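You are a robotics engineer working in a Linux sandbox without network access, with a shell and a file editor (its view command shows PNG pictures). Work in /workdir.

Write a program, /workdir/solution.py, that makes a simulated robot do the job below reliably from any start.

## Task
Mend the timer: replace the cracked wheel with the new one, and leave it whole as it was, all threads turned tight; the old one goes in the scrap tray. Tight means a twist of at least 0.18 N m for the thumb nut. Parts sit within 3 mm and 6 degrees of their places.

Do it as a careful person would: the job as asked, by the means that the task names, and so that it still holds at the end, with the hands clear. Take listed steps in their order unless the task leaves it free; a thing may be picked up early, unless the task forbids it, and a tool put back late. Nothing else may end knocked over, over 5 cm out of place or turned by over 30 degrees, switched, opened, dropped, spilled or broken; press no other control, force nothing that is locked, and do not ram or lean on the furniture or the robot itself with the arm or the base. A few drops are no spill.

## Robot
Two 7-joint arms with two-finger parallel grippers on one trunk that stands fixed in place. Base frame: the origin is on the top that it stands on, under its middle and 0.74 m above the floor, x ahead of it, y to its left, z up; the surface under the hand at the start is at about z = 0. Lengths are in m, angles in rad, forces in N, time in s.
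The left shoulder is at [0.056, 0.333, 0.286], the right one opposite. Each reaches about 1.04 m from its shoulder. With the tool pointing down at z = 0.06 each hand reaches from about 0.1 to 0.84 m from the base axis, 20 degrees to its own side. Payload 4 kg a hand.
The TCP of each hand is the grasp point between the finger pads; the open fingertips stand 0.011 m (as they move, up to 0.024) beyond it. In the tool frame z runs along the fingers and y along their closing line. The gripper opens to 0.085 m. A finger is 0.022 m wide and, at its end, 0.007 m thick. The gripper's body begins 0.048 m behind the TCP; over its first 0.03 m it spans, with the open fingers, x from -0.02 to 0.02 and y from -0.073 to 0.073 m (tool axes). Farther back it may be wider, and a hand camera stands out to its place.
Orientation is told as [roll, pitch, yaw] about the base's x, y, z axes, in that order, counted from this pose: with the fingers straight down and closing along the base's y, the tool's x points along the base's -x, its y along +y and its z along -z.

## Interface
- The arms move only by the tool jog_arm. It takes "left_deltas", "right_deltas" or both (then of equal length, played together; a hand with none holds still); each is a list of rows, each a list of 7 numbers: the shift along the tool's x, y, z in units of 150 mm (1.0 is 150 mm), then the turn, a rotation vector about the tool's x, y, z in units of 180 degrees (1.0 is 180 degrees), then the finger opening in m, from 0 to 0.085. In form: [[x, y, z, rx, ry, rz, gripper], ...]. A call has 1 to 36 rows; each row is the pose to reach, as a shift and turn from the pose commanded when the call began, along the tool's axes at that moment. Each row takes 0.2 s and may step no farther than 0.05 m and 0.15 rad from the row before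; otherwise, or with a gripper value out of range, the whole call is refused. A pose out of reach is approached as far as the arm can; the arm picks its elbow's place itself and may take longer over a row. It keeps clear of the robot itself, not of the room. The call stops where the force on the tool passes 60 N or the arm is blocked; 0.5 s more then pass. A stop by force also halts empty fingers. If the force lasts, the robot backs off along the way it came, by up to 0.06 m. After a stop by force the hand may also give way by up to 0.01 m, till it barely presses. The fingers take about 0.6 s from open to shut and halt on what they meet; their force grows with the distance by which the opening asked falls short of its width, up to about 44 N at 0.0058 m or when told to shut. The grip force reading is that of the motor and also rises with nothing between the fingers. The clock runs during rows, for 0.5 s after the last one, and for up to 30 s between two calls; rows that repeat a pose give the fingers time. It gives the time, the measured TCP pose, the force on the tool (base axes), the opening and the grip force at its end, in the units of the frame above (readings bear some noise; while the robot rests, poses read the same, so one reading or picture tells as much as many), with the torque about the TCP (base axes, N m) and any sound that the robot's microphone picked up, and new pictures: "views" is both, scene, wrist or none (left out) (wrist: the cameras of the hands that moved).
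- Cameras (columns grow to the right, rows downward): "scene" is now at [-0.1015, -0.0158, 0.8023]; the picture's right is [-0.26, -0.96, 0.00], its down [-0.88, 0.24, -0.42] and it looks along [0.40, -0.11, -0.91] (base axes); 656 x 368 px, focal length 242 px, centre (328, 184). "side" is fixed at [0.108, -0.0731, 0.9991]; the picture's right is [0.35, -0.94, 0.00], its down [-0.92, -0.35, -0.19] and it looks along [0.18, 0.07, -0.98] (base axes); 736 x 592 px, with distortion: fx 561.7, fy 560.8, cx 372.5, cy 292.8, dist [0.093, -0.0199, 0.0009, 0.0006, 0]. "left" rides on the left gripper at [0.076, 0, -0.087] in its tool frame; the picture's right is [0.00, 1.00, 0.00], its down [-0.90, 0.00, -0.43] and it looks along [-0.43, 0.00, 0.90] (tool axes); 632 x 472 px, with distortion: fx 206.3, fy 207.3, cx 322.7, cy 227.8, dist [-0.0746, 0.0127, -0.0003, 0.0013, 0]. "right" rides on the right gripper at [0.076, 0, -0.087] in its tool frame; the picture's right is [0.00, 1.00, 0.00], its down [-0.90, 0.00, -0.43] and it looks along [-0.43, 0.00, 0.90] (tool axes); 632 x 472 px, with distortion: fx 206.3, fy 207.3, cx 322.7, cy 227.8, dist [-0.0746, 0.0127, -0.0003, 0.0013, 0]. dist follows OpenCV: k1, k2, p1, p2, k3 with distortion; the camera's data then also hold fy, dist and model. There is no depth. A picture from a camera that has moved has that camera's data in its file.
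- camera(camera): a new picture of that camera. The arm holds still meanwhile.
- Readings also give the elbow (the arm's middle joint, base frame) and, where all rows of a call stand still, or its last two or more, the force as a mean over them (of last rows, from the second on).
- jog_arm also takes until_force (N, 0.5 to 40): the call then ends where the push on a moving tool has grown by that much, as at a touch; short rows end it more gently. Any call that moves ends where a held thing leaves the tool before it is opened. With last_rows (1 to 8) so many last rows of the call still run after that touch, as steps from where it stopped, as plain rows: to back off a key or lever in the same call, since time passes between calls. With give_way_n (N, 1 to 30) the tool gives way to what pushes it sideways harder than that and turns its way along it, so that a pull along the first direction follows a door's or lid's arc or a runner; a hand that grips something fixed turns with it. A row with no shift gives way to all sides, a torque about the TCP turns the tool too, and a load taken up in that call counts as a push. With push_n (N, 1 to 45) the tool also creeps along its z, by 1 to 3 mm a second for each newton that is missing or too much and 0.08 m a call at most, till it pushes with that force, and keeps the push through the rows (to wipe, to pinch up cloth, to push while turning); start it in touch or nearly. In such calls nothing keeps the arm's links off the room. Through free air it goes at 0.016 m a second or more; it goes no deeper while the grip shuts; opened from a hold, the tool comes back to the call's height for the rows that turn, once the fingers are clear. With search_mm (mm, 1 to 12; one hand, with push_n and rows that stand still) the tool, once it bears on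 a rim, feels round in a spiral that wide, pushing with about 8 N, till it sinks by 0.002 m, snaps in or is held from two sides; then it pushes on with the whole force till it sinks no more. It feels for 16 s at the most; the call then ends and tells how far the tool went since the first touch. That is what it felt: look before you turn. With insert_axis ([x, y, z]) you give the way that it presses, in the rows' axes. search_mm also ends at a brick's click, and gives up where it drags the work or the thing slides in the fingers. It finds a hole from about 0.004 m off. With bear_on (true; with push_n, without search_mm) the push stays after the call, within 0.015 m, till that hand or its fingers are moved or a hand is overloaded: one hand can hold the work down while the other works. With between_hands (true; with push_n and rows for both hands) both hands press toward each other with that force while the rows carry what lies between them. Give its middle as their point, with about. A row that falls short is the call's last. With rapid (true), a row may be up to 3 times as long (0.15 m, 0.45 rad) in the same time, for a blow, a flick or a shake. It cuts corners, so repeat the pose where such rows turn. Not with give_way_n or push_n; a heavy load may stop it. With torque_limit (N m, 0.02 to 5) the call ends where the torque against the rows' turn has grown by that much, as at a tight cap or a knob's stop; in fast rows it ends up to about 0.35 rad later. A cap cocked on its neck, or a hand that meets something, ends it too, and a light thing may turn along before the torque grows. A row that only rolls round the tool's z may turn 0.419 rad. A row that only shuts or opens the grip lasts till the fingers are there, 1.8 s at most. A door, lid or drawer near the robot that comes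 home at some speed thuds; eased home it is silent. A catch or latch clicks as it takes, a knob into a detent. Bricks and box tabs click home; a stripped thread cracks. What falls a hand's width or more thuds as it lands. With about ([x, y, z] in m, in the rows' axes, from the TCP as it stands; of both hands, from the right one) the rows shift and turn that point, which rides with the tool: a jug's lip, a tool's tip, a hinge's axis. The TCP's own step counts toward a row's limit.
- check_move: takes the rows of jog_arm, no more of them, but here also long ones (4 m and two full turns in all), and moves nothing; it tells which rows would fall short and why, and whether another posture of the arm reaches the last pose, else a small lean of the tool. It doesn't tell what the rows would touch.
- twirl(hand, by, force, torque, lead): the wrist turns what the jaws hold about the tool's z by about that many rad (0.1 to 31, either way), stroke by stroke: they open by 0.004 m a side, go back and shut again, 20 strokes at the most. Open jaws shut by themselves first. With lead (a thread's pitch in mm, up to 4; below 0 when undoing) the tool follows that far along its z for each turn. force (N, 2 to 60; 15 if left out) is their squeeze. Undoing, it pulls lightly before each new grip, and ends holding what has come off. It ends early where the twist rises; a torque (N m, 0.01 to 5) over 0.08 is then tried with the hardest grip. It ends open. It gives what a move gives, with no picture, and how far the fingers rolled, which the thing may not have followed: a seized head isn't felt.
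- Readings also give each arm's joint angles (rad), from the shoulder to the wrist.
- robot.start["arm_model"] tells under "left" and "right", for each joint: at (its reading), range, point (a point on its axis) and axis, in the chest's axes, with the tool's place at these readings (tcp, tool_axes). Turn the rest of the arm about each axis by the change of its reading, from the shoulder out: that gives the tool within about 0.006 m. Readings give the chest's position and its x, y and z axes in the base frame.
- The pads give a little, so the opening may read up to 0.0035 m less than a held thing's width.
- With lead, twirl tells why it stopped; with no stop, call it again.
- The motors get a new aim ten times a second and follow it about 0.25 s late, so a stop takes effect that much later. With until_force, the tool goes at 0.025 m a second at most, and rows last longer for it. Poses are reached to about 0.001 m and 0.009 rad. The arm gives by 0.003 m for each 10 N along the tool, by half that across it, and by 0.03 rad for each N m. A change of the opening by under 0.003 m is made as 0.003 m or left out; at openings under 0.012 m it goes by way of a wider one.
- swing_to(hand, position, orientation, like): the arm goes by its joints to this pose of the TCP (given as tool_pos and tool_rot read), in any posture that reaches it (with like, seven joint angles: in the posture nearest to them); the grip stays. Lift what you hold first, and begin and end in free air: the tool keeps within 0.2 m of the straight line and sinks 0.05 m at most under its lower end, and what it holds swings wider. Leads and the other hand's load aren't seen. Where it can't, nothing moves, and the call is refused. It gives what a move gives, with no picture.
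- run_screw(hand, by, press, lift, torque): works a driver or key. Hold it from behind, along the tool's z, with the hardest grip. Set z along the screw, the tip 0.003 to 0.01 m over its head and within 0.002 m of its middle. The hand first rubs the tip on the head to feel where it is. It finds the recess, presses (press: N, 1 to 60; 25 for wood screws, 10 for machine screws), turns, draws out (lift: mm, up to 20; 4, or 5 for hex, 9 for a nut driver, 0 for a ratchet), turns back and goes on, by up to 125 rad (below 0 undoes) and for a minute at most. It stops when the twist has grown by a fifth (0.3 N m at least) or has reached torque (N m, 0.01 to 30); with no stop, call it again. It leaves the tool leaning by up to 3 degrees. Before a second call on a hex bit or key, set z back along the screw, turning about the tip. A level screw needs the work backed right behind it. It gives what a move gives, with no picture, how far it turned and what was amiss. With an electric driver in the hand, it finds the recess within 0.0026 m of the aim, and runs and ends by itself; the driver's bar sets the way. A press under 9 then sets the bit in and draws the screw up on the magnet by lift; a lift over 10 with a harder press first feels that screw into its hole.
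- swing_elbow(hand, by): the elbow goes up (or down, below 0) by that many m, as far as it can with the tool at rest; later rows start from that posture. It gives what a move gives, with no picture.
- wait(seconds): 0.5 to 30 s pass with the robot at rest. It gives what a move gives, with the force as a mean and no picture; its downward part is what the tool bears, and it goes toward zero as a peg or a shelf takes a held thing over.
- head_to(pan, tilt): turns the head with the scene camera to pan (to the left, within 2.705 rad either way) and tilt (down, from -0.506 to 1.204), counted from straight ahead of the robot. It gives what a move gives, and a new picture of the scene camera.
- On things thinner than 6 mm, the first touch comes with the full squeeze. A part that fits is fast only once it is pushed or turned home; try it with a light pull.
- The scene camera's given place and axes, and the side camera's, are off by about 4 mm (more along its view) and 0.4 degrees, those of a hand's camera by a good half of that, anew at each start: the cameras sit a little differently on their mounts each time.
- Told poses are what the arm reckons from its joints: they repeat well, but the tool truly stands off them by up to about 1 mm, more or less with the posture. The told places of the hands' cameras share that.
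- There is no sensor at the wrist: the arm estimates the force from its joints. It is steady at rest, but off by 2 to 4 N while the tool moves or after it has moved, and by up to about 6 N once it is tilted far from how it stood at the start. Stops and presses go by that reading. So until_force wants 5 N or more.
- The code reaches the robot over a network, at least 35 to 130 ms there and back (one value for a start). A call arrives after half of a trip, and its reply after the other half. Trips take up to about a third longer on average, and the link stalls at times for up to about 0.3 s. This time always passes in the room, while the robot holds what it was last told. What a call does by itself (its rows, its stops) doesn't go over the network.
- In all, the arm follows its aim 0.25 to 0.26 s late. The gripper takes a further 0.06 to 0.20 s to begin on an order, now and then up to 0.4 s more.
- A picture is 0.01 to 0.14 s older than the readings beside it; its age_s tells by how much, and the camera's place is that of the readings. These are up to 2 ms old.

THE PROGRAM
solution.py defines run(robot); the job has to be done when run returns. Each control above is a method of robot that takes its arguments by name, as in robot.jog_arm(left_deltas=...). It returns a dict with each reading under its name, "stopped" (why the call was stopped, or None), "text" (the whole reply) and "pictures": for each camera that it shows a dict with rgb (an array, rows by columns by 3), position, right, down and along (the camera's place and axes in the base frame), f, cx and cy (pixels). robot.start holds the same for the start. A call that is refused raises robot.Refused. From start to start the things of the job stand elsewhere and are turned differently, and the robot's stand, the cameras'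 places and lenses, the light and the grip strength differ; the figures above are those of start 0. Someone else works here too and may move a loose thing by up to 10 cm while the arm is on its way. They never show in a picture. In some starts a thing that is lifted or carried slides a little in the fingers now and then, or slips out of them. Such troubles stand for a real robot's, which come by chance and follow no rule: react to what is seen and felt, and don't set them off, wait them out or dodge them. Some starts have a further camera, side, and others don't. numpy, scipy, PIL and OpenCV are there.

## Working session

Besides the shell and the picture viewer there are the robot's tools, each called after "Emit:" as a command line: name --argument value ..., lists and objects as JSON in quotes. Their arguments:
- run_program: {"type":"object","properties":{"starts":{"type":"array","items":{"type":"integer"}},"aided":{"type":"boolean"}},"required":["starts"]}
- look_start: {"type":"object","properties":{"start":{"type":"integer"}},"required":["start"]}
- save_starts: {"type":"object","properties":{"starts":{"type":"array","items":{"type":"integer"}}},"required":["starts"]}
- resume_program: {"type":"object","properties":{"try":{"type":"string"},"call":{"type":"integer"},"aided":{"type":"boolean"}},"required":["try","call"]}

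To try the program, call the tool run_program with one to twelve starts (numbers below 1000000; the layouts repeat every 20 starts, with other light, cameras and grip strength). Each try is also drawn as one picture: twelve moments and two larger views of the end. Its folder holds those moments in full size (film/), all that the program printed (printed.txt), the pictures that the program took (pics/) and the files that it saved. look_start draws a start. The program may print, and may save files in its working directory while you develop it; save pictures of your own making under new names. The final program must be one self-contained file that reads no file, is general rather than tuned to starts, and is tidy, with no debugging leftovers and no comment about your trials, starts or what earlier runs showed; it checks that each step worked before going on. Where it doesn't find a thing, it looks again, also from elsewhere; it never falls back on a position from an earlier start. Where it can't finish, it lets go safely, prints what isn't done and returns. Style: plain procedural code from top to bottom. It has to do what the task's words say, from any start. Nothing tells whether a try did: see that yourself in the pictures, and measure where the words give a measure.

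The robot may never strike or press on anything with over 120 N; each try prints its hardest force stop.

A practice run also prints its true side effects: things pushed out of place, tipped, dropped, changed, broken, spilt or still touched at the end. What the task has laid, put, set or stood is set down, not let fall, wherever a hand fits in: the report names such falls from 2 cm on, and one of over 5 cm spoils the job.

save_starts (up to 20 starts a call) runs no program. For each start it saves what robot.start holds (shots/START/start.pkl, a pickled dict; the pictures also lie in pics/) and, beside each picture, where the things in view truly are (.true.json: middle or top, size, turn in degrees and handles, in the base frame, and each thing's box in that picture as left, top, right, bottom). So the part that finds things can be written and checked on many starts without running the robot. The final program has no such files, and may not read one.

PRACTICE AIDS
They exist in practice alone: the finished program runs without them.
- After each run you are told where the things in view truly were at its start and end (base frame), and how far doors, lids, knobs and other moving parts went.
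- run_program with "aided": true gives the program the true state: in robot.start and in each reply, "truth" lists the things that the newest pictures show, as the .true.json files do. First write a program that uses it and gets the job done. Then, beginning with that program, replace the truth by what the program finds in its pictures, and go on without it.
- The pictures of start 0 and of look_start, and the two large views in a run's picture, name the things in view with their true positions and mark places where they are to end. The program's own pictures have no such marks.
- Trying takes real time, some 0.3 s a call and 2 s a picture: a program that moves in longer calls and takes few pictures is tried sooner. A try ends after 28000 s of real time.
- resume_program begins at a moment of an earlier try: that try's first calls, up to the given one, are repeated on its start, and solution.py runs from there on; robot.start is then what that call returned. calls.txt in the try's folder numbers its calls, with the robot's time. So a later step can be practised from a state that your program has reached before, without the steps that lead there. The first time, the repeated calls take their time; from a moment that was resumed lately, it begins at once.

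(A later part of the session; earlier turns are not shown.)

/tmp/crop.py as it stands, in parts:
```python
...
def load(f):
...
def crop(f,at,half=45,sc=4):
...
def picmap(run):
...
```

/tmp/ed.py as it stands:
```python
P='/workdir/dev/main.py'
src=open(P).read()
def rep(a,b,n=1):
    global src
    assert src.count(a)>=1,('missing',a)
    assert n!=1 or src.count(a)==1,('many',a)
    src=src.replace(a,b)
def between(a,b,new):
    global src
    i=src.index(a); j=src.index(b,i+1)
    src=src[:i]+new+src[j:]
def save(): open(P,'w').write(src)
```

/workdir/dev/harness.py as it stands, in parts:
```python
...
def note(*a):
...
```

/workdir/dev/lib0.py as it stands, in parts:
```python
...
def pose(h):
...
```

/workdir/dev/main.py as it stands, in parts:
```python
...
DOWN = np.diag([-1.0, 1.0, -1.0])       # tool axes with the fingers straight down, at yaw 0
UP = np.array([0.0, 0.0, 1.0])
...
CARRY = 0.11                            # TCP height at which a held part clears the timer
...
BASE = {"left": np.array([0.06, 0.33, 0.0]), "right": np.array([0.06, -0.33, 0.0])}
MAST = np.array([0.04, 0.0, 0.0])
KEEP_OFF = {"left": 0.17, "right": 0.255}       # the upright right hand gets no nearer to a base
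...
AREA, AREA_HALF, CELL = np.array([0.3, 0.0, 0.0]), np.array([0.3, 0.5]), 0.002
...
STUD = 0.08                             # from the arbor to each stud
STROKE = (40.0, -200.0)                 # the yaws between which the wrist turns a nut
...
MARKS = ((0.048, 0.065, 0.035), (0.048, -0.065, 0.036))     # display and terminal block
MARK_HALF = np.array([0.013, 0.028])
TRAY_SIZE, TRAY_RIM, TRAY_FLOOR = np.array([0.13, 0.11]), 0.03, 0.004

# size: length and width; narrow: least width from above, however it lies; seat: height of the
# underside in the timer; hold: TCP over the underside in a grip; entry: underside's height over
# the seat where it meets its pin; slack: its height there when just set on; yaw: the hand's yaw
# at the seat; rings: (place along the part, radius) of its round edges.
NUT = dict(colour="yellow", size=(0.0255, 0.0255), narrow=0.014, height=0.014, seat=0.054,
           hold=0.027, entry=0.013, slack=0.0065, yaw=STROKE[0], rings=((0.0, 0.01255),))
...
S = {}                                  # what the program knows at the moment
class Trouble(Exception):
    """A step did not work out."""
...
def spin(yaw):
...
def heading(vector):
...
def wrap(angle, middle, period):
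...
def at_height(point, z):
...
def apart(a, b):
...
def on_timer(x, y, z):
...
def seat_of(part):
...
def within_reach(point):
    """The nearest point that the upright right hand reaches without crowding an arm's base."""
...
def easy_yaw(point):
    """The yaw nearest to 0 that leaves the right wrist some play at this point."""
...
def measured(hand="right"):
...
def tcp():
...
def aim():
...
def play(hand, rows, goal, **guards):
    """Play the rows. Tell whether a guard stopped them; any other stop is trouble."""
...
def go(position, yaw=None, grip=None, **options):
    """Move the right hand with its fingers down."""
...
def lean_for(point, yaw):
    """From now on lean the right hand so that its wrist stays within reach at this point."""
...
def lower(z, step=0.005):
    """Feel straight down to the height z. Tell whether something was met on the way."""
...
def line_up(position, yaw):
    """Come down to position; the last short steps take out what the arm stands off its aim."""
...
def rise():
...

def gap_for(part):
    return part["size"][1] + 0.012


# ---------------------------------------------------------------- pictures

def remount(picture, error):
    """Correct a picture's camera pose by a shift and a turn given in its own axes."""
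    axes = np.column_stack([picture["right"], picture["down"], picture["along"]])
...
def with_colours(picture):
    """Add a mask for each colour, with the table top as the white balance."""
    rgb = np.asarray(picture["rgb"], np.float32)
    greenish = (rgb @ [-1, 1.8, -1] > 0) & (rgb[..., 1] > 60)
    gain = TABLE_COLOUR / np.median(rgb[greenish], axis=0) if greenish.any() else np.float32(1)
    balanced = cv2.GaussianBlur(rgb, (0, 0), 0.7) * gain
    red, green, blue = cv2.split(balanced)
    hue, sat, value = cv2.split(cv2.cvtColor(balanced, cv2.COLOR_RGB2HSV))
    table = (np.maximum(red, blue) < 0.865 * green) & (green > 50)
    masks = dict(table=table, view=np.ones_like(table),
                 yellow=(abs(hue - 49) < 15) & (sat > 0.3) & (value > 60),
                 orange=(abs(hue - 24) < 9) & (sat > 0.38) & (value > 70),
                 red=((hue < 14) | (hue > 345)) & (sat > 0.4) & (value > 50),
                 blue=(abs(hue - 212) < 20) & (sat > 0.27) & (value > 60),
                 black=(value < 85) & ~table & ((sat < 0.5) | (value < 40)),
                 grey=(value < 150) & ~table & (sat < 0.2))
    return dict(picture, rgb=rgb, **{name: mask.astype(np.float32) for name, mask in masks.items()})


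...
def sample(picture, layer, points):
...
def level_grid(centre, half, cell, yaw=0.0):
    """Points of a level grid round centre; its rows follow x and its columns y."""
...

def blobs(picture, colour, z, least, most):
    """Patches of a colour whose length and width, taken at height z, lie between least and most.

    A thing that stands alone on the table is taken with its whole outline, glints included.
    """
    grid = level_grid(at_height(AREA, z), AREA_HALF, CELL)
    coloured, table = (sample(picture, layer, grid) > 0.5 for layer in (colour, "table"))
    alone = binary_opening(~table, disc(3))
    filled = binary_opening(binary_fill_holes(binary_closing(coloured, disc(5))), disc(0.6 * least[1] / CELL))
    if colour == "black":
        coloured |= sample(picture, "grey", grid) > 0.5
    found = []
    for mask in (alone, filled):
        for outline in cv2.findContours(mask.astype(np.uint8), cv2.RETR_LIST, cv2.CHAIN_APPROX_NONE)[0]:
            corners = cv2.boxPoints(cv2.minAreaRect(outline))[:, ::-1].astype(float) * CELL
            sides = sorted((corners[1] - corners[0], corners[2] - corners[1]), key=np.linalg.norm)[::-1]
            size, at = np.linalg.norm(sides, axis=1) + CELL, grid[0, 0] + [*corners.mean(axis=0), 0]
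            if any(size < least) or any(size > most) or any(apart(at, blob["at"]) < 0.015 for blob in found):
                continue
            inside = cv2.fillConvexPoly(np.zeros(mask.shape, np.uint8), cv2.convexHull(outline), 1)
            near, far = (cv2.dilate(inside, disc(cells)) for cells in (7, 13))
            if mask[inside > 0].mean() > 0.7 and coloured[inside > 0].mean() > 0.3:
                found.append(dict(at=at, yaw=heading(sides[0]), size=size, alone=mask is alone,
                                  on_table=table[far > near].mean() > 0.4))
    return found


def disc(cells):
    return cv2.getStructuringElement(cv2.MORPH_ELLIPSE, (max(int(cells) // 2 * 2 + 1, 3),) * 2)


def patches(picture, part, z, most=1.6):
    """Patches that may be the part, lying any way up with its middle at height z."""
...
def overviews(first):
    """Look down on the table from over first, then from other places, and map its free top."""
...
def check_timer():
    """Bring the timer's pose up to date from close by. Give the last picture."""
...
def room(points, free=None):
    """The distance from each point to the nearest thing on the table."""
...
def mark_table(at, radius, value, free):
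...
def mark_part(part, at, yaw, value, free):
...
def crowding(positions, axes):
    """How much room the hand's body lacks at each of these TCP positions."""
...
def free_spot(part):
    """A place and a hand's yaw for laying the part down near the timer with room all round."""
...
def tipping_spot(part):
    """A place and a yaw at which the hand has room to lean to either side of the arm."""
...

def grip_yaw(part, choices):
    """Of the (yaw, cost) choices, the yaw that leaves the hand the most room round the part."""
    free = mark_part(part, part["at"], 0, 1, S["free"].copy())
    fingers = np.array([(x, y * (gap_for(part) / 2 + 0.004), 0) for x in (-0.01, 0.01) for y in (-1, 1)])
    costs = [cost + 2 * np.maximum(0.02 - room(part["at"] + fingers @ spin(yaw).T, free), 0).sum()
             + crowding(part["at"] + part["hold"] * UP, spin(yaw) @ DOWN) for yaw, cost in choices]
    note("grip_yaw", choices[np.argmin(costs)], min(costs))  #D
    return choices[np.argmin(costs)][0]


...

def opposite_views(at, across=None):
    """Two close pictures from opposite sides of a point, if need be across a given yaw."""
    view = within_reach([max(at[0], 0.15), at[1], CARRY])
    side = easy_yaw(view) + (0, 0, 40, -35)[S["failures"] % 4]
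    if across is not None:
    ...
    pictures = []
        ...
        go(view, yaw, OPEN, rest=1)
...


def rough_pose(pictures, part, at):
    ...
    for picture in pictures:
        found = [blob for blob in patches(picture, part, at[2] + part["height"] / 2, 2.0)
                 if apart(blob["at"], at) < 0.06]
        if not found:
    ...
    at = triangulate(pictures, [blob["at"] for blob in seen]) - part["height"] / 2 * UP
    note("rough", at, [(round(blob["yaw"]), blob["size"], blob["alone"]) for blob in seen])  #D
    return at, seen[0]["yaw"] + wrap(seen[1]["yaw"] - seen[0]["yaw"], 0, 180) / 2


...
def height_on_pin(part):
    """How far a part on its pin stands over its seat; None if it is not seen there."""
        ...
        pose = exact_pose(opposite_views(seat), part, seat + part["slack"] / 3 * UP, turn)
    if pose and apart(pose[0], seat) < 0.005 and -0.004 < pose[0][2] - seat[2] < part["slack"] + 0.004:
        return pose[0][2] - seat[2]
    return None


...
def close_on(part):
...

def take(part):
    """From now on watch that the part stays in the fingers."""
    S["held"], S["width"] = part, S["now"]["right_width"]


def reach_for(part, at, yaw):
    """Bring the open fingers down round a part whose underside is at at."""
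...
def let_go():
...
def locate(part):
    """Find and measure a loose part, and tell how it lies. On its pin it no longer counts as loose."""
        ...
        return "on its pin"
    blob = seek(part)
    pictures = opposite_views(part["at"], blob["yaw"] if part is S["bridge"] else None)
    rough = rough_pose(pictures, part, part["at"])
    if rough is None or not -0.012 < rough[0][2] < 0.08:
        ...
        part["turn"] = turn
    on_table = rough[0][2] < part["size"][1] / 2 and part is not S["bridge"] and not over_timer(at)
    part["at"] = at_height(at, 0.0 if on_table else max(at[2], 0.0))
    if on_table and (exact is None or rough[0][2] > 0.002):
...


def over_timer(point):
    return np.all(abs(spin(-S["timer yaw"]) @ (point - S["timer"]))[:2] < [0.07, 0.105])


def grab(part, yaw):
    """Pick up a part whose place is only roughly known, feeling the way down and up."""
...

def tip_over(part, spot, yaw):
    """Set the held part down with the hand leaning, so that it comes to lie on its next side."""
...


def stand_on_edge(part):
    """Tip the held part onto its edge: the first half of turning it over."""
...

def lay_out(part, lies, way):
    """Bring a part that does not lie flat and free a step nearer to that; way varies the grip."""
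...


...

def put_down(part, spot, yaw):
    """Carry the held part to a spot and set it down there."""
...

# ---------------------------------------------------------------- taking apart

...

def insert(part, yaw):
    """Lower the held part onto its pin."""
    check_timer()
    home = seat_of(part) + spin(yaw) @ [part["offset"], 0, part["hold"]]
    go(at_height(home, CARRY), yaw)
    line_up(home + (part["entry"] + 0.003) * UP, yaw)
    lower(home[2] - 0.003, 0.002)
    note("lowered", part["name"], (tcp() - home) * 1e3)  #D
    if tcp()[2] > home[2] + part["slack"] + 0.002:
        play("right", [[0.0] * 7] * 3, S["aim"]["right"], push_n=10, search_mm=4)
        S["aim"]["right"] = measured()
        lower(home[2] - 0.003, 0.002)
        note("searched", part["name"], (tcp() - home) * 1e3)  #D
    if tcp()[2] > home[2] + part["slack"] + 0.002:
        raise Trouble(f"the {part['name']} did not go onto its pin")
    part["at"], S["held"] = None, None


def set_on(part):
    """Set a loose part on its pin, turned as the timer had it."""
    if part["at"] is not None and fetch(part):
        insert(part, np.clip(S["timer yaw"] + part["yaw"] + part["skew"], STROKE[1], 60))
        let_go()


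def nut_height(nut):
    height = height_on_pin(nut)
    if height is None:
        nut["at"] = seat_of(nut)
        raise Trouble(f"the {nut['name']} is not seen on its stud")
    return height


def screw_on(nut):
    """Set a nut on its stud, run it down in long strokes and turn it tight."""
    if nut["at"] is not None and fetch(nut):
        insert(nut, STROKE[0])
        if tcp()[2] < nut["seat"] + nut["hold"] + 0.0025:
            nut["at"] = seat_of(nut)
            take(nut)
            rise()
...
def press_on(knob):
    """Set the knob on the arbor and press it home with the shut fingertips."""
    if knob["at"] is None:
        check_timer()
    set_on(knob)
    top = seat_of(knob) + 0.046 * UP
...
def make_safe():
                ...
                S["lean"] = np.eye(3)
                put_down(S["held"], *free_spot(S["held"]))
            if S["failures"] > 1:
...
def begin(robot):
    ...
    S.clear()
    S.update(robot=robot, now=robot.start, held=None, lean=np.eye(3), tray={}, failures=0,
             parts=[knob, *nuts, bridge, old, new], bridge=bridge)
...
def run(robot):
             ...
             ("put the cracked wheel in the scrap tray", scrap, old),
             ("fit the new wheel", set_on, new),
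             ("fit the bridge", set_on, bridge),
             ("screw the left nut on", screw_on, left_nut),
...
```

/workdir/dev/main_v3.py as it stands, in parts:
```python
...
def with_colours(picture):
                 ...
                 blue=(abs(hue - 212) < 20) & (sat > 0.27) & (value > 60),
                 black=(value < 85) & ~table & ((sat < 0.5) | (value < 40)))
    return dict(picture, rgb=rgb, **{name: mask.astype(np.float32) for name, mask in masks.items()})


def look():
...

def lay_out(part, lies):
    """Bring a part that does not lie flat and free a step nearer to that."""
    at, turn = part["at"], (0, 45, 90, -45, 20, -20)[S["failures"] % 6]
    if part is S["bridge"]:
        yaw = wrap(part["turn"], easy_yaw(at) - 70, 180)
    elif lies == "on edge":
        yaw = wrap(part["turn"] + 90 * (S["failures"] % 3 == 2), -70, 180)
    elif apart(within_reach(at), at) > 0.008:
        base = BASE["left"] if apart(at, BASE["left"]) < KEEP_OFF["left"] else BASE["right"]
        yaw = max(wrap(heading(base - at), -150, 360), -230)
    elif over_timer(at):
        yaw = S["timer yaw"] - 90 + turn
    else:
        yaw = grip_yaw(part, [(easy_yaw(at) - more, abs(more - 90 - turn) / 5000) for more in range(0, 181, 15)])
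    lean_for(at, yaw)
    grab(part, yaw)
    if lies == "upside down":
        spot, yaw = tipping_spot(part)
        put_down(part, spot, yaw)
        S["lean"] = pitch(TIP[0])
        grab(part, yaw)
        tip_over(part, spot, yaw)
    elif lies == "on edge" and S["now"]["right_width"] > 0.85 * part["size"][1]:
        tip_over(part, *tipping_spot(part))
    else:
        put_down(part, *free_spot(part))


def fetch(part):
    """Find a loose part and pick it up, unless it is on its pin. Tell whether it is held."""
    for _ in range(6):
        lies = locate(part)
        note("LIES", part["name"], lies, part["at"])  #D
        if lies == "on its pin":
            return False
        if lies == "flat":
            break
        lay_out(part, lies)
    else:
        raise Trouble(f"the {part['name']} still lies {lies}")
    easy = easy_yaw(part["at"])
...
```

```bash
cd /workdir; dev/ctx 018_start16 2 24 8 170 | grep -v ring; dev/ctx 018_start16 4 14 4 170 | grep -v ring
```

```text
#179 jog_ r13 t373.6 [0.2075, -0.0839, 0.1099] [-0.004, -0.002, 3.14] F[0.3, 0.0, -0.1] w 0.0848 q[ 0.9  0.3  2.3 -1.1] 
#180 camera
    rough [ 0.2103 -0.0812  0.0104] [(0, array([0.064, 0.056]), False), (63, array([0.0575, 0.0548]), False)]
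#181 jog_ r12 t376.7 [0.2471, -0.0826, 0.1097] [0.002, -0.002, -1.573] F[-1.4, -1.8, -0.9] w 0.0848 q[0.4 0.4 2.2 0.2] 
#182 jog_ r13 t379.9 [0.2861, -0.0815, 0.1096] [0.004, 0.003, 0.001] F[-2.1, -1.7, -0.5] w 0.0848 q[0.1 0.6 2.1 1.5] 
#183 camera
    from above [(array([ 0.21  , -0.081 ,  0.0312]), 45, array([0.0487, 0.0487]), False)]
    LIES cracked wheel awkwardly [ 0.2103 -0.0812  0.    ]
    grip_yaw (-135, 0.0) 0.06960000097751617
#184 jog_ r17 t384.0 [0.2101, -0.0814, 0.1198] [-0.002, 0.003, -2.358] F[-2.1, -1.6, 1.3] w 0.072 q[ 0.7  0.3  2.3 -0.5] 
#185 jog_ r18 t388.1 [0.2103, -0.0809, 0.0298] [0.0, 0.002, -2.355] F[-0.2, -1.0, 4.2] w 0.072 q[ 0.9  0.6  2.4 -0.7] until_force
        TRUE cracked wheel ([0.211, -0.079, 0.014], -108.0, 163)
#186 jog_ r4 t389.3 [0.2104, -0.081, 0.0298] [0.002, 0.003, -2.355] F[-0.9, -0.9, 1.6] w 0.072 q[ 0.9  0.6  2.4 -0.7] until_force STOP row 3 : the force on the tool chang
        TRUE new wheel ([0.256, -0.088, 0.007], 93.0, 0)
        TRUE cracked wheel ([0.21, -0.079, 0.014], -109.0, 163)
#187 jog_ r6 t390.6 [0.2108, -0.081, 0.0297] [0.002, 0.003, -2.355] F[-0.4, -1.3, 2.3] w 0.072 q[ 0.9  0.6  2.4 -0.7] until_force STOP row 3 : the force on the tool chang
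        TRUE new wheel ([0.257, -0.088, 0.007], 93.0, 0)
#188 jog_ r1 t391.3 [0.2097, -0.0815, 0.032] [-0.005, -0.004, -2.354] F[-0.8, -1.0, -1.3] w 0.072 q[ 0.9  0.6  2.4 -0.6] 
        TRUE new wheel ([0.256, -0.088, 0.007], 93.0, 0)
#189 jog_ r1 t392.4 [0.2102, -0.08, 0.0356] [-0.011, 0.004, -2.353] F[0.4, -1.7, 1.1] w 0.0472 q[ 0.8  0.5  2.4 -0.6]  STOP row 1 : the force on the tool passed 
        TRUE new wheel ([0.258, -0.084, 0.007], 93.0, 0)
        TRUE cracked wheel ([0.205, -0.074, 0.007], -109.0, 180)
    !!!!! the right arm was stopped: row 1 : the force on the tool passed its limit at 60 N (the readings are from after the stop); the commanded pose is now the measured
#190 jog_ r1 t393.6 [0.2103, -0.0797, 0.0357] [0.007, 0.001, -2.353] F[0.2, -2.3, 0.1] w 0.0592 q[ 0.9  0.5  2.3 -0.6] 
#191 jog_ r7 t395.6 [0.2099, -0.0794, 0.1102] [0.007, 0.001, -2.353] F[0.3, -0.2, 1.1] w 0.0592 q[ 0.7  0.3  2.3 -0.5] 
#192 jog_ r8 t397.7 [0.2584, 0.0031, 0.3299] [0.007, 0.0, -2.353] F[-1.5, -0.9, -0.8] w 0.0592 q[ 0.7  0.2  1.6 -0.3] 
#193 jog_ r17 t401.6 [0.419, -0.1487, 0.3307] [-0.002, -0.005, 0.003] F[-1.1, -1.8, 0.2] w 0.0852 q[-0.   0.3  1.5  2.5] 
#194 swin r0 t403.0 [0.4202, -0.1497, 0.3304] [-0.004, 0.002, 0.002] F[-0.2, -0.3, 1.6] w 0.0852 q[0.1 0.3 1.5 2.6] hand position orientation like
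    ===== put the cracked wheel in the scrap tray
#195 jog_ r6 t404.8 [0.3156, -0.047, 0.3192] [0.002, -0.002, -0.002] F[-0.2, -2.3, 0.8] w 0.0852 q[0.4 0.2 1.6 2.2] 
#196 camera
        TRUE new wheel ([0.259, -0.079, 0.017], -138.0, 180)
#266 jog_ r11 t527.8 [0.2598, -0.0795, 0.0223] [0.0, -0.005, -1.047] F[-1.6, -1.0, 1.6] w 0.0508 q[0.8 0.6 2.3 1. ] until_force STOP row 9 : the force on the tool changed
        TRUE new wheel ([0.259, -0.078, 0.007], -138.0, 180)
#267 jog_ r5 t529.0 [0.2597, -0.0794, 0.0223] [0.0, -0.005, -1.047] F[-1.9, -1.2, 1.9] w 0.0508 q[0.8 0.6 2.3 1. ] until_force STOP row 3 : the force on the tool changed
    put down at -0.0017000000000000001
#268 jog_ r1 t530.2 [0.2598, -0.0796, 0.0222] [-0.003, 0.007, -1.047] F[-1.6, 0.0, 0.7] w 0.0628 q[0.8 0.6 2.3 1. ] 
#269 jog_ r8 t532.4 [0.2594, -0.0805, 0.1107] [-0.001, 0.007, -1.047] F[-1.4, -0.2, -0.2] w 0.0628 q[0.7 0.4 2.2 1.1] 
#270 jog_ r4 t533.7 [0.2572, -0.0755, 0.1202] [-0.002, -0.522, -1.044] F[-1.1, -1.5, -1.2] w 0.0716 q[1.2 0.6 2.  0.5] 
#271 jog_ r18 t538.0 [0.257, -0.0753, 0.0365] [-0.003, -0.518, -1.044] F[0.2, 1.1, -0.8] w 0.0716 q[1.3 0.7 2.  0.4] until_force STOP row 18 : the force on the tool chang
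#272 jog_ r5 t539.4 [0.2566, -0.0749, 0.0346] [-0.005, -0.511, -1.042] F[-0.4, -0.2, -1.1] w 0.0716 q[1.3 0.7 2.  0.4] until_force STOP row 4 : the force on the tool chan
#273 jog_ r4 t540.6 [0.2563, -0.074, 0.0345] [0.0, -0.522, -1.047] F[-2.1, 1.9, -1.8] w 0.0716 q[1.3 0.8 2.  0.4] until_force STOP row 3 : the force on the tool changed
#274 jog_ r1 t541.4 [0.2574, -0.0749, 0.0377] [0.004, -0.53, -1.052] F[-0.6, -0.9, -1.6] w 0.0716 q[1.3 0.7 2.  0.4] 
#275 jog_ r1 t542.5 [0.2572, -0.0761, 0.0404] [0.004, -0.534, -1.052] F[-0.6, -0.4, 1.1] w 0.0 q[1.3 0.7 2.  0.4]  STOP row 1 : the force on the tool passed 
        TRUE new wheel ([0.254, -0.086, 0.007], -137.0, 180)
    !!!!! the right arm was stopped: row 1 : the force on the tool passed its limit at 60 N (the readings are from after the stop); the commanded pose is now the measured
#276 jog_ r1 t543.7 [0.2573, -0.0761, 0.0406] [0.0, -0.524, -1.051] F[-0.7, -0.5, 3.2] w 0.012 q[1.3 0.7 2.  0.4] 
        TRUE new wheel ([0.248, -0.089, 0.007], -137.0, 180)
#277 jog_ r6 t545.4 [0.2571, -0.0758, 0.1102] [0.0, -0.522, -1.051] F[-0.5, 1.0, -1.9] w 0.012 q[1.2 0.6 2.  0.5] 
#278 jog_ r8 t547.6 [0.2965, -0.0245, 0.3306] [0.004, -0.002, -1.054] F[-0.5, -1.6, -2.2] w 0.012 q[0.8 0.2 1.6 1.2] 
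```

```bash
cd /workdir; for s in 14 17; do echo == $s; awk '/===== fit the new wheel/{f=1} /===== screw/{f=0} f' runs/018_start$s/log.txt | grep "TRUE new wheel\|measured new\|grip_yaw\|=====\|!!!!!\|lowered\|searched\|DROP\|LIES" | uniq | cut -c1-110 | awk '{k=$0; sub(/\(\[.*\],/,"",k); if (k!=p) print; p=k}'; done; dev/ctx 018_start14 1 16 0 170
```

```text
== 14
    ===== fit the new wheel
    measured new wheel [ 0.327  -0.0848  0.0004] -52.6
    LIES new wheel flat [ 0.327  -0.0848  0.    ]
    grip_yaw (np.float64(-52.63614116997154), 0.0) 0.0
        TRUE new wheel ([0.326, -0.085, 0.093], 128.0, 0)
        TRUE new wheel ([0.333, 0.099, 0.103], 180.0, 0)
        TRUE new wheel ([0.287, 0.099, 0.093], 96.0, 0)
    lowered new wheel [ 0.1148 -0.0168  0.4   ]
    ===== fit the bridge
    LIES bridge flat [0.1594 0.1    0.    ]
    lowered bridge [-0.0484  0.1942  2.9   ]
    searched bridge [ 0.4516 -0.6058  2.3   ]
    !!!!! the bridge did not go onto its pin
    ===== fit the bridge
    LIES bridge flat [0.1693 0.14   0.    ]
    lowered bridge [0.2676 0.1143 0.5   ]
== 17
    ===== fit the new wheel
    measured new wheel [ 0.3558 -0.1032  0.001 ] -144.5
    LIES new wheel flat [ 0.3558 -0.1032  0.    ]
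    grip_yaw (np.float64(-144.51720286719348), 0.0) 0.0
        TRUE new wheel ([0.356, -0.103, 0.093], 35.0, 0)
        TRUE new wheel ([0.334, 0.099, 0.102], 179.0, 0)
        TRUE new wheel ([0.291, 0.1, 0.093], 92.0, 0)
    FORCED DROP new wheel [0.2904 0.0995 0.1109]
        TRUE new wheel ([0.29, 0.1, 0.037], 83.0, 0)
    !!!!! the new wheel slipped out of the fingers
    ===== fit the new wheel
    measured new wheel [0.2893 0.0993 0.031 ] -97.6
    LIES new wheel on its pin None
    ===== fit the bridge
    LIES bridge flat [0.1604 0.1    0.    ]
    lowered bridge [ 0.1345  0.0333 -0.    ]
#230 jog_ r1 t464.6 [0.2885, 0.0997, 0.0943] [-0.002, -0.006, -1.576] F[1.1, -1.0, 0.4] w 0.04 q[0.8 0.7 1.6 0.2] 
        TRUE timer bridge ([0.288, 0.099, 0.071], -90.0, 0)
#231 jog_ r14 t467.9 [0.2889, 0.1007, 0.0737] [-0.002, -0.002, -1.576] F[0.0, -1.7, 4.5] w 0.04 q[0.8 0.7 1.7 0.2] until_force STOP row 13 : the force on the tool change
        TRUE timer bridge ([0.289, 0.1, 0.05], -90.0, 0)
#232 jog_ r5 t469.4 [0.2889, 0.0998, 0.0734] [-0.002, -0.002, -1.576] F[-0.1, -1.3, 3.4] w 0.04 q[0.8 0.7 1.7 0.2] until_force STOP row 4 : the force on the tool changed
        TRUE timer bridge ([0.289, 0.099, 0.05], -90.0, 0)
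    lowered bridge [-0.0484  0.1942  2.9   ]
#233 jog_ r3 t486.6 [0.2899, 0.0994, 0.0727] [0.002, -0.002, -1.585] F[-1.0, 3.2, 2.4] w 0.04 q[0.8 0.7 1.7 0.1] push_n search_mm >>the right tool went since the first to
        TRUE timer bridge ([0.29, 0.099, 0.05], -90.0, 0)
#234 jog_ r3 t487.7 [0.2897, 0.0989, 0.0727] [0.002, -0.002, -1.585] F[-1.3, 0.8, 1.3] w 0.04 q[0.8 0.7 1.7 0.1] until_force STOP row 3 : the force on the tool changed
        TRUE timer bridge ([0.29, 0.098, 0.05], -90.0, 0)
#235 jog_ r4 t489.1 [0.2894, 0.099, 0.0728] [-0.002, 0.0, -1.585] F[-0.1, 0.3, 1.8] w 0.04 q[0.8 0.7 1.7 0.1] until_force STOP row 4 : the force on the tool changed
        TRUE timer bridge ([0.289, 0.098, 0.05], -90.0, 0)
    searched bridge [ 0.4516 -0.6058  2.3   ]
    !!!!! the bridge did not go onto its pin
```

```bash
cd /workdir; for s in 2 5 13 14 16 17; do echo == $s; awk '/===== press the knob/{f=1} f' runs/018_start$s/log.txt | grep -B2 "lowered knob\|searched knob" | grep "TRUE wind\|lowered\|searched" | cut -c1-110; done; dev/ctx 018_start14 3 26 0 170 | grep -v ring
```

```text
== 2
        TRUE winding knob ([0.292, 0.099, 0.067], -91.0, 0)
    lowered knob [0.2303 0.3627 1.7   ]
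== 5
        TRUE winding knob ([0.24, 0.048, 0.067], -90.0, 0)
    lowered knob [1.1255 0.8568 1.4   ]
== 13
        TRUE winding knob ([0.241, 0.148, 0.067], -86.0, 0)
    lowered knob [-0.1211  0.6837  1.8   ]
== 14
        TRUE winding knob ([0.289, 0.099, 0.067], -90.0, 0)
    lowered knob [-0.3074 -0.1334  5.9   ]
        TRUE winding knob ([0.289, 0.099, 0.067], -90.0, 0)
    searched knob [-0.1074 -1.0334  5.9   ]
        TRUE winding knob ([0.289, 0.099, 0.067], -90.0, 0)
    lowered knob [0.0286 0.2754 1.2   ]
== 16
        TRUE winding knob ([0.189, 0.098, 0.067], 168.0, 1)
    lowered knob [0.9464 1.3691 3.9   ]
        TRUE winding knob ([0.189, 0.098, 0.067], 168.0, 0)
    searched knob [0.4464 2.1691 3.7   ]
        TRUE winding knob ([0.19, 0.098, 0.067], -177.0, 0)
    lowered knob [0.2544 0.2253 1.3   ]
== 17
        TRUE winding knob ([0.29, 0.1, 0.067], 125.0, 0)
    lowered knob [-0.3669  0.0563  5.9   ]
        TRUE winding knob ([0.289, 0.099, 0.067], 125.0, 1)
    searched knob [-0.9669 -0.7437  5.8   ]
        TRUE winding knob ([0.289, 0.099, 0.067], 125.0, 1)
    lowered knob [0.2384 0.4305 2.3   ]
    timer [0.2885 0.0989 0.    ] -0.53
#448 jog_ r7 t1009.3 [0.289, 0.099, 0.1106] [-0.002, -0.002, 0.955] F[0.9, -1.1, 0.1] w 0.0345 q[0.5 0.9 1.6 2.4] 
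        TRUE winding knob ([0.289, 0.099, 0.09], -90.0, 0)
#449 jog_ r1 t1010.1 [0.289, 0.0992, 0.1106] [-0.002, -0.002, 0.953] F[0.9, -1.0, 0.3] w 0.0345 q[0.5 0.9 1.6 2.4] 
#450 jog_ r2 t1011.2 [0.2893, 0.0997, 0.1027] [-0.002, -0.002, 0.953] F[-0.7, -2.3, 2.6] w 0.0345 q[0.5 0.9 1.6 2.4] until_force
        TRUE winding knob ([0.289, 0.1, 0.082], -90.0, 0)
#451 jog_ r1 t1012.0 [0.2893, 0.0998, 0.1017] [-0.002, -0.002, 0.953] F[-1.2, -2.0, 2.5] w 0.0345 q[0.5 0.9 1.6 2.4] 
        TRUE winding knob ([0.289, 0.1, 0.081], -90.0, 0)
#452 jog_ r1 t1012.8 [0.2888, 0.0997, 0.0992] [-0.002, -0.002, 0.953] F[-0.1, -1.7, 1.4] w 0.0345 q[0.5 0.9 1.6 2.4] 
        TRUE winding knob ([0.289, 0.1, 0.079], -90.0, 0)
#453 jog_ r1 t1013.6 [0.2882, 0.0994, 0.0965] [-0.002, -0.002, 0.953] F[-0.5, -1.5, 1.4] w 0.0345 q[0.5 0.9 1.6 2.3] 
        TRUE winding knob ([0.288, 0.099, 0.076], -90.0, 0)
#454 jog_ r9 t1015.5 [0.2886, 0.0994, 0.0879] [-0.002, -0.002, 0.953] F[-0.6, -1.5, 2.6] w 0.0345 q[0.5 0.9 1.7 2.3] until_force STOP row 6 : the force on the tool change
        TRUE winding knob ([0.289, 0.099, 0.067], -90.0, 0)
#455 jog_ r6 t1016.8 [0.2886, 0.0994, 0.0879] [-0.002, -0.002, 0.953] F[-0.8, -1.3, 2.1] w 0.0345 q[0.5 0.9 1.7 2.3] until_force STOP row 3 : the force on the tool change
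    lowered knob [-0.3074 -0.1334  5.9   ]
#456 jog_ r3 t1024.1 [0.2892, 0.0982, 0.0881] [0.012, -0.019, 0.953] F[-0.9, -0.2, 2.3] w 0.0345 q[0.5 0.9 1.7 2.3] push_n search_mm STOP row 3 : it sank and bears again,
        TRUE winding knob ([0.289, 0.099, 0.068], -90.0, 1)
#457 jog_ r5 t1025.5 [0.289, 0.0984, 0.088] [0.007, -0.012, 0.953] F[-0.7, -0.7, 3.0] w 0.0345 q[0.5 0.9 1.7 2.3] until_force STOP row 4 : the force on the tool changed
        TRUE winding knob ([0.289, 0.099, 0.067], -90.0, 1)
#458 jog_ r7 t1026.9 [0.2888, 0.0985, 0.0879] [0.002, -0.005, 0.953] F[-0.7, -0.9, 2.5] w 0.0345 q[0.5 0.9 1.7 2.3] until_force STOP row 4 : the force on the tool changed
        TRUE winding knob ([0.289, 0.099, 0.067], -90.0, 0)
    searched knob [-0.1074 -1.0334  5.9   ]
    !!!!! the knob did not go onto its pin
```

```bash
cd /workdir; cat > /tmp/e.py <<'E'
exec(open('/tmp/ed.py').read())
rep('''MARK_HALF = np.array([0.013, 0.028])
''','''MARK_HALF = np.array([0.013, 0.028])
BLOCKS = (((0.0, 0.0, 0.026), (0.065, 0.1)),                # chassis: middle of the top, half sizes
          *((mark, MARK_HALF) for mark in MARKS),
          *(((0.0, along, 0.045), (0.018, 0.018)) for along in (-0.046, 0.046)),        # gears
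          *(((0.0, along, 0.067), (0.005, 0.005)) for along in (-STUD, 0.0, STUD)))     # pins
''')
between('# size: length and width;','NUT = dict','''# size: length and width; narrow: least width from above, however it lies; seat: height of the
# underside in the timer; hold: TCP over the underside in a grip; entry: underside's height over
# the seat where it meets its pin; slack: its height there when just set on; yaw: the hand's yaw
# at the seat; rings: (place along the part, radius) of its round edges.
''')
rep('''def gap_for(part):
    return part["size"][1] + 0.012
''','''def gap_for(part):
    return part["size"][1] + 0.012


def closing_drop(gap):
    """How much farther the fingertips reach when shut than at this opening."""
    return 0.057 - np.sqrt(0.057 ** 2 - (gap / 2 - 0.005) ** 2)
''')
# colours
rep('''                 black=(value < 85) & ~table & ((sat < 0.5) | (value < 40)),
                 grey=(value < 150) & ~table & (sat < 0.2))
''','''                 black=(value < 85) & ~table & ((sat < 0.5) | (value < 40)))
    masks.update({name: masks["black"] | (value < limit) & ~table & (sat < 0.25)
                  for name, limit in (("dark", 110), ("grey", 140))})
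''')
between('def blobs(picture','def disc(','''def on_level(picture, point, z):
    """Where the camera's ray through the point meets the height z."""
    ray = point - picture["position"]
    return picture["position"] + ray * (z - picture["position"][2]) / ray[2]


def blobs(picture, colour, z, least, most):
    """Patches of a colour whose length and width, taken at height z, lie between least and most.

    A thing that stands alone on the table is taken with its whole outline, glints included.
    Black may glint grey.
    """
    grid = level_grid(at_height(AREA, z), AREA_HALF, CELL)
    shades = ("black", "dark", "grey") if colour == "black" else (colour,)
    table, *tints = (sample(picture, layer, grid) > 0.5 for layer in ("table", *shades))
    masks = [binary_opening(~table, disc(3))]
    for tint in tints:
        filled = binary_fill_holes(binary_closing(tint, disc(5)))
        masks.append(binary_opening(filled, disc(0.6 * least[1] / CELL)))
    found = []
    for mask in masks:
        for outline in cv2.findContours(mask.astype(np.uint8), cv2.RETR_LIST, cv2.CHAIN_APPROX_NONE)[0]:
            corners = cv2.boxPoints(cv2.minAreaRect(outline))[:, ::-1].astype(float) * CELL
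            sides = sorted((corners[1] - corners[0], corners[2] - corners[1]), key=np.linalg.norm)[::-1]
            size, at = np.linalg.norm(sides, axis=1) + CELL, grid[0, 0] + [*corners.mean(axis=0), 0]
            if any(size < least) or any(size > most) or any(apart(at, blob["at"]) < 0.015 for blob in found):
                continue
            inside = cv2.fillConvexPoly(np.zeros(mask.shape, np.uint8), cv2.convexHull(outline), 1)
            near, far = (cv2.dilate(inside, disc(cells)) for cells in (7, 13))
            if mask[inside > 0].mean() > 0.7 and tints[-1][inside > 0].mean() > 0.3:
                found.append(dict(at=at, yaw=heading(sides[0]), size=size,
                                  on_table=table[far > near].mean() > 0.4))
    return found


''')
rep(', blob["alone"])',')',2)
between('def grip_yaw(part, choices):','def opposite_views','''def within(points, centre, yaw, half):
    return np.all(abs((points - centre) @ spin(yaw))[..., :2] < half, axis=-1)


def over_timer(point):
    return within(point, S["timer"], S["timer yaw"], (0.07, 0.105))


def pose_of(part):
    return (seat_of(part), S["timer yaw"] + 90) if part["at"] is None else (part["at"], part["turn"])


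def heights(points, but):
    """How high the timer, the tray's rim and all parts but one stand at each point."""
    blocks = [(on_timer(*top), S["timer yaw"], half) for top, half in BLOCKS]
    for part in S["parts"]:
        if part is not but:
            at, turn = pose_of(part)
            blocks.append((at + part["height"] * UP, turn, np.array(part["size"]) / 2))
    outer, inner = (within(points, S["tray"]["at"], S["tray"]["yaw"], TRAY_SIZE / 2 - wall) for wall in (0, 0.007))
    return np.max([TRAY_RIM * (outer & ~inner)] + [within(points, *block) * block[0][2] for block in blocks], axis=0)


def best_grip(part, choices):
    """Of the (yaw, offset, cost) choices, the grip that leaves the hand the most room.

    Give its yaw, its offset along the part, and how high the fingertips are kept over the
    part's underside. A grip that has come to nothing counts as hindered.
    """
    free = mark_part(part, part["at"], part["turn"], 1, S["free"].copy())
    floor = max(part["at"][2] - 0.012 * (part is S["bridge"]), 0)
    fingers = np.array([(x, side * (part["size"][1] / 2 + y), 0)
                        for x in (-0.012, -0.004, 0.004, 0.012) for y in (0.003, 0.009, 0.016) for side in (-1, 1)])
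    rated = []
    for yaw, offset, cost in choices:
        grip = part["at"] + spin(yaw) @ [offset, 0, 0]
        tips = grip + fingers @ spin(yaw).T
        tries = sum(apart(grip, at) < 0.012 and abs(wrap(yaw - turn, 0, 180)) < 25 for at, turn in S["tried"])
        hindered = max(heights(tips, part).max() - floor, 0) + 0.01 * tries
        cost += (10 * hindered + 8 * np.maximum(0.02 - room(tips, free), 0).mean()
                 + crowding(grip + part["hold"] * UP, spin(yaw) @ DOWN) + 5 * apart(within_reach(grip), grip))
        rated.append((cost, yaw, offset, hindered))
    note("best grip", np.round(min(rated), 3))  #D
    return min(rated)[1:]


def strange_patches(picture, part, z, most=1.6):
    """The patches that may be the part and are not known to be something else."""
    known = [pose_of(other)[0] + other["height"] / 2 * UP
             for other in S["parts"] if other is not part and other["colour"] == part["colour"]]
    known += [on_timer(*MARKS[0])] if part["colour"] == "black" else []
    return [blob for blob in patches(picture, part, z, most)
            if all(apart(on_level(picture, blob["at"], point[2]), point) > 0.016 for point in known)]


def seek(part):
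    """Find a loose part from above. Give the yaw of its patch."""
    last, middle = part["at"], part["height"] / 2
    for picture in overviews(last):
        found = []
        for blob in strange_patches(picture, part, middle):
            raised = on_level(picture, blob["at"], 0.04 + middle) - middle * UP
            if not blob["on_table"] and over_timer(raised):
                found.append((apart(raised, last) + 0.1, raised, blob["yaw"]))
            elif apart(blob["at"], MAST) > 0.07 and (blob["on_table"] or apart(blob["at"], S["timer"]) < 0.16
                                                     or apart(blob["at"], S["tray"]["at"]) < 0.09):
                found.append((apart(blob["at"], last) + 0.1 * (not blob["on_table"]), at_height(blob["at"], 0), blob["yaw"]))
        if found:
            _, part["at"], yaw = min(found, key=lambda sighting: sighting[0])
            return yaw
    raise Trouble(f"the {part['name']} is not in sight")


''')
rep('''        found = [blob for blob in patches(picture, part, at[2] + part["height"] / 2, 2.0)
''','''        found = [blob for blob in strange_patches(picture, part, at[2] + part["height"] / 2, 2.0)
''')
rep('''    if pose and apart(pose[0], seat) < 0.005 and -0.004 < pose[0][2] - seat[2] < part["slack"] + 0.004:
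        return''','''    if pose and apart(pose[0], seat) < 0.005 and -0.004 < pose[0][2] - seat[2] < part["slack"] + 0.004:
        part["turn"] = pose[1]
        return''')
rep('''    blob = seek(part)
    pictures = opposite_views(part["at"], blob["yaw"] if part is S["bridge"] else None)
''','''    yaw = seek(part)
    pictures = opposite_views(part["at"], yaw if part is S["bridge"] else None)
''')
rep('''    on_table = rough[0][2] < part["size"][1] / 2 and part is not S["bridge"] and not over_timer(at)
''','''    on_table = rough[0][2] < part["size"][1] / 2 + 0.01 and part is not S["bridge"] and not over_timer(at)
''')
between('''def over_timer(point):
    return np.all(''','def tip_over','''def grab(part, yaw, offset=0.0):
    """Pick up a part whose place is only roughly known, feeling the way down and up."""
    gap, along = gap_for(part) + 0.004, spin(yaw) @ S["lean"] @ DOWN[:, 2]
    target = part["at"] + spin(yaw) @ [offset, 0, part["hold"] - 0.002] - 0.012 * at_height(along, 0)
    target[2] -= 0.012 * (part is S["bridge"])
    S["tried"].append((target, yaw))
    go(at_height(target, CARRY + 0.01), yaw, gap)
    if lower(target[2] + 0.008) or lower(target[2], 0.002):
        go(aim() + (closing_drop(gap) + 0.0005) * UP)
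    go(aim(), grip=0.0)
    if not min(part["narrow"], part["size"][1]) - 0.003 < S["now"]["right_width"] < part["size"][1] + 0.008:
        raise Trouble(f"the fingers did not close on the {part['name']}")
    take(part, offset)
    part["skew"] = yaw - part["turn"]
    if go(aim() + 0.03 * UP, step=0.005, until_force=10):
        lower(target[2])
        let_go()
        raise Trouble(f"the {part['name']} is caught on something")
    S["tried"].clear()
    go(at_height(aim(), CARRY + 0.03))


def drag_clear(part):
    """Slide a part away from what it lies against, with the shut fingertips pressed on it."""
    at = part["at"]
    turns = part["turn"] + np.array([-90, 90]) if part is S["bridge"] else range(0, 360, 30)
    around = level_grid(at, [part["size"][1] / 2 + 0.016] * 2, 0.004)
    way = min((spin(turn) @ [0.03, 0, 0] for turn in turns),
              key=lambda way: 10 * heights(around + way, part).mean() - room(at + way))
    yaw = wrap(heading(way), easy_yaw(at) - 70, 180)
    lean_for(at, yaw)
    go(at_height(at, CARRY), yaw, 0.0)
    if not lower(part["hold"] - 0.002, 0.003):
        raise Trouble(f"the {part['name']} is not where it was seen")
    go(aim() - 0.001 * UP)
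    go(aim() + way, step=0.004)
    S["tried"].clear()
    let_go()


''')
between('def lay_out(part, lies, way):','def put_down','''def lay_out(part, lies):
    """Bring a part that does not lie flat and free a step nearer to that."""
    at, easy = part["at"], easy_yaw(part["at"])
    if part is S["bridge"]:
        choices = [(wrap(part["turn"], easy - 70, 180), offset, abs(offset) / 4)
                   for offset in np.linspace(-0.08, 0.08, 17)]
    elif lies == "on edge":
        choices = [(wrap(part["turn"] + turn, -70, 180), 0.0, turn / 1000) for turn in (0, 90)]
    elif apart(within_reach(at), at) > 0.008:
        base = BASE["left"] if apart(at, BASE["left"]) < KEEP_OFF["left"] else BASE["right"]
        choices = [(max(wrap(heading(base - at) + turn, -150, 360), -230), 0.0, abs(turn) / 1000) for turn in (-30, 0, 30)]
    else:
        choices = [(easy - turn, 0.0, abs(turn - 90) / 5000) for turn in range(0, 181, 15)]
    yaw, offset, hindered = best_grip(part, choices)
    if hindered > 0.6 * part["height"] and at[2] < 0.02 and lies != "on edge":
        drag_clear(part)
        return
    lean_for(at + spin(yaw) @ [offset, 0, 0], yaw)
    grab(part, yaw, offset)
    if lies == "upside down":
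        stand_on_edge(part)
    elif lies == "on edge" and S["now"]["right_width"] > 0.85 * part["size"][1]:
        tip_over(part, *tipping_spot(part))
    else:
        put_down(part, *free_spot(part))


def fitting_grips(part):
    """The grips on a part that lies flat with which it can be set into the timer."""
    easy = easy_yaw(part["at"])
    if part is S["bridge"]:
        return [(wrap(part["turn"], easy - 70, 180), 0.0, 0.0)]
    if part["colour"] != "orange":
        return [(easy - turn, 0.0, turn / 5000) for turn in range(0, 181, 15)]
    grips = [(wrap(part["turn"] + skew, -90, 180) + turned, 0.0, abs(skew) / 2000 + abs(turned) / 18000)
             for skew in range(-30, 31, 5) for turned in (-180, 0, 180)]
    return [grip for grip in grips if -225 < grip[0] < easy + 40]


def fetch(part):
    """Find a loose part and pick it up, unless it is on its pin. Tell whether it is held."""
    for _ in range(7):
        lies = locate(part)
        note("LIES", part["name"], lies, part["at"])  #D
        if lies == "on its pin":
            return False
        if lies == "flat":
            yaw, _, hindered = best_grip(part, fitting_grips(part))
            if hindered < 0.003:
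                break
        lay_out(part, lies)
    else:
        raise Trouble(f"the {part['name']} can not be got to lie flat and free")
    part["skew"] = wrap(yaw - part["turn"], *((-120, 360) if part["colour"] == "black" else (0, 180)))
    S["tried"].append((part["at"], yaw))
    reach_for(part, part["at"], yaw)
    close_on(part)
    S["tried"].clear()
    position, axes = measured()
    take(part, (part["at"] - position) @ axes[:, 0])
    rise()
    return True


''')
between('def put_down(part','# ---------------------------------------------------------------- taking apart','''def put_down(part, spot, yaw, anyhow=False):
    """Carry the held part to a spot and set it down there; with anyhow, also on something else."""
    mark_table(spot, 0.015, 0, S["free"])
    go(at_height(spot, aim()[2]) + spin(yaw) @ [S["offset"], 0, 0], yaw)
    if not (lower(spot[2] + part["hold"] + 0.008) or lower(spot[2] + part["hold"] - 0.014, 0.0015)):
        raise Trouble(f"the {part['name']} found nothing to stand on")
    note("put down at", round(tcp()[2] - part["hold"], 4))  #D
    if tcp()[2] > spot[2] + part["hold"] + 0.024 and not anyhow:
        raise Trouble(f"something lies where the {part['name']} was to go")
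    part["at"], part["turn"] = np.array(spot), yaw - part["skew"]
    let_go()


''')
rep('''def take(part):
    """From now on watch that the part stays in the fingers."""
    S["held"], S["width"] = part, S["now"]["right_width"]
''','''def take(part, offset=0.0):
    """From now on watch that the part stays in the fingers, which hold it offset from its middle."""
    S["held"], S["width"], S["offset"] = part, S["now"]["right_width"], offset
''')
between('def insert(part, yaw):','def nut_height','''def insert(part, yaw):
    """Lower the held part onto its pin. It may have slid down a little in the fingers."""
    check_timer()
    home = seat_of(part) + spin(yaw) @ [S["offset"], 0, part["hold"]]
    highest = home[2] + max(part["slack"] + 0.002, 0.0075)
    go(at_height(home, CARRY), yaw)
    line_up(home + (part["entry"] + 0.006) * UP, yaw)
    lower(home[2] - 0.003, 0.002)
    note("lowered", part["name"], (tcp() - home) * 1e3)  #D
    if tcp()[2] > highest:
        play("right", [[0.0] * 7] * 3, S["aim"]["right"], push_n=10, search_mm=4)
        S["aim"]["right"] = measured()
        lower(home[2] - 0.003, 0.002)
        note("searched", part["name"], (tcp() - home) * 1e3)  #D
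    if tcp()[2] > highest:
        raise Trouble(f"the {part['name']} did not go onto its pin")
    part["at"], S["held"] = None, None


def seen_height(part):
    """How far the part is seen to stand over its seat. If it is not on its pin, it counts as loose."""
    height = height_on_pin(part)
    if height is None:
        part["at"] = seat_of(part)
        raise Trouble(f"the {part['name']} is not seen in its place")
    return height


def set_on(part):
    """Set a loose part on its pin, turned as the timer had it."""
    if part["at"] is not None and fetch(part):
        insert(part, np.clip(S["timer yaw"] + part["yaw"] + part["skew"], STROKE[1], 60))
        let_go()
    else:
        check_timer()


def fit_wheel(wheel):
    """Set the new wheel on the arbor, and turn it until its lines run along the timer."""
    set_on(wheel)
    for _ in range(5):
        seen_height(wheel)
        yaw = S["timer yaw"] + wheel["yaw"]
        askew = np.clip(wrap(wheel["turn"] - yaw, 0, 180), -24, 24)
        if abs(askew) < 3:
            return
        reach_for(wheel, seat_of(wheel), yaw + askew / 2)
        close_on(wheel)
        go(aim(), yaw - askew / 2)
        let_go()
    raise Trouble("the new wheel does not turn into line")


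def fit_bridge(bridge):
    set_on(bridge)
    seen_height(bridge)


''')
between('def nut_height(nut):','def screw_on','')
rep('nut_height(','seen_height(',2)
rep('''    if knob["at"] is None:
        check_timer()
    set_on(knob)''','''    set_on(knob)''')
rep('put_down(S["held"], *free_spot(S["held"]))','put_down(S["held"], *free_spot(S["held"]), anyhow=attempt > 0)')
rep('("fit the new wheel", set_on, new)','("fit the new wheel", fit_wheel, new)')
rep('("fit the bridge", set_on, bridge)','("fit the bridge", fit_bridge, bridge)')
rep('tray={}, failures=0,','tray={}, tried=[], failures=0,')
save()
E
python /tmp/e.py; dev/build; python -m pyflakes dev/main.py 2>/dev/null | grep -v "'note'"; grep -h -B3 "LIES bridge on its pin" runs/*/log.txt | head; grep -n "sightings_of\|grip_yaw\|\"offset\"" dev/main.py
```

```text
1441 solution.py
846:    S["held"], S["width"], S["offset"] = part, S["now"]["right_width"], offset
1015:    go(at_height(spot, aim()[2]) + spin(yaw) @ [S["offset"], 0, 0], yaw)
1186:    home = seat_of(part) + spin(yaw) @ [S["offset"], 0, part["hold"]]
```

```bash
cd /workdir; cat > /tmp/a.py <<'E'
exec(open('/tmp/crop.py').read())
M.note=lambda *a:None
import os,collections,time
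from multiprocessing import Pool
def job(run):
    m=picmap(run); L=open(f'runs/{run}/log.txt').read().split('\n'); out=[]
    v=np.array(re.search(r'calibrated \d+ \[(.*)\]','\n'.join(L))[1].split(),float)/1000
    M.S.update({'timer':M.at_height(v,0),'timer yaw':0.0,'parts':[]}); step=''
    for l in L:
        if '=====' in l: step=l.strip()[6:]
        g=re.match(r'\s+timer \[(.*)\]',l)
        if g: M.S['timer']=np.array(g[1].split(),float)
        g=re.match(r'#(\d+) camera',l)
        if g and ('knob' in step or 'nut' in step):
            p=load(m[int(g[1])])
            if p['position'][2]<0.35: continue
            p=M.with_colours(M.remount(p,v[3:]))
            for b in M.strange_patches(p,M.KNOB,0.0105):
                r=M.on_level(p,b['at'],0.05)
                if not b['on_table'] and M.apart(b['at'],M.S['timer'])<0.16: out.append((run[4:]+'#'+g[1],step[:14],(r-M.S['timer'])[:2].round(2).tolist(),(b['size']*1e3).round().tolist()))
    return out
runs=[r for r in sorted(os.listdir('runs')) if r[:3] in ('015','018')]
with Pool(8) as P: res=P.map(job,runs)
for o in res:
    for x in o:
        if not (x[1]=='take the knob ' and abs(x[2][0])+abs(x[2][1])<0.025): print(*x)
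E
time python /tmp/a.py | head -60
```

```text
start14#231 screw the left [-0.03, -0.07] [36.0, 18.0]
start18#140 take the left  [-0.03, -0.07] [41.0, 19.0]
start19#344 press the knob [-0.02, -0.08] [42.0, 18.0]
start8#248 screw the left [-0.03, -0.07] [40.0, 22.0]
start11#137 take the left  [-0.03, -0.08] [31.0, 27.0]
start11#156 take the left  [-0.03, -0.08] [32.0, 28.0]
start11#158 take the left  [-0.03, -0.04] [40.0, 20.0]
start11#158 take the left  [-0.04, -0.08] [34.0, 32.0]
start12#101 take the left  [0.03, -0.06] [52.0, 20.0]
start13#162 take the left  [0.03, -0.07] [34.0, 18.0]
start13#183 take the left  [0.03, -0.07] [36.0, 18.0]
start13#185 take the left  [0.03, -0.07] [43.0, 21.0]
start15#123 take the knob  [-0.03, 0.05] [29.0, 17.0]
start15#153 take the knob  [-0.03, 0.05] [30.0, 18.0]
real	0m15.418s
user	0m26.757s
sys	0m2.710s
```

```bash
cd /workdir; cat > /tmp/a.py <<'E'
exec(open('/tmp/crop.py').read())
rows=[]
for run,ks,c in (('018_start15',None,(0.22,0.15,0.05)),('018_start11',(137,158),(0.29,0.12,0.05))):
    m=picmap(run); ks=ks or sorted(m)[-5:-2]
    for k in ks:
        p=M.with_colours(load(m[k])); g=M.level_grid(np.array(c),(0.08,0.12),0.001)
        a=np.clip(M.sample(p,'rgb',g),0,255).astype(np.uint8)[...,::-1]
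        b=sum((M.sample(p,n,g)>0.5)*80 for n in ('black','dark','grey')).astype(np.uint8)
        rows.append(np.vstack([a,np.dstack([b]*3)]))
cv2.imwrite('v/a.png',cv2.resize(np.hstack(rows),None,fx=1.3,fy=1.3))
E
python /tmp/a.py
```

```text
(no output)
```

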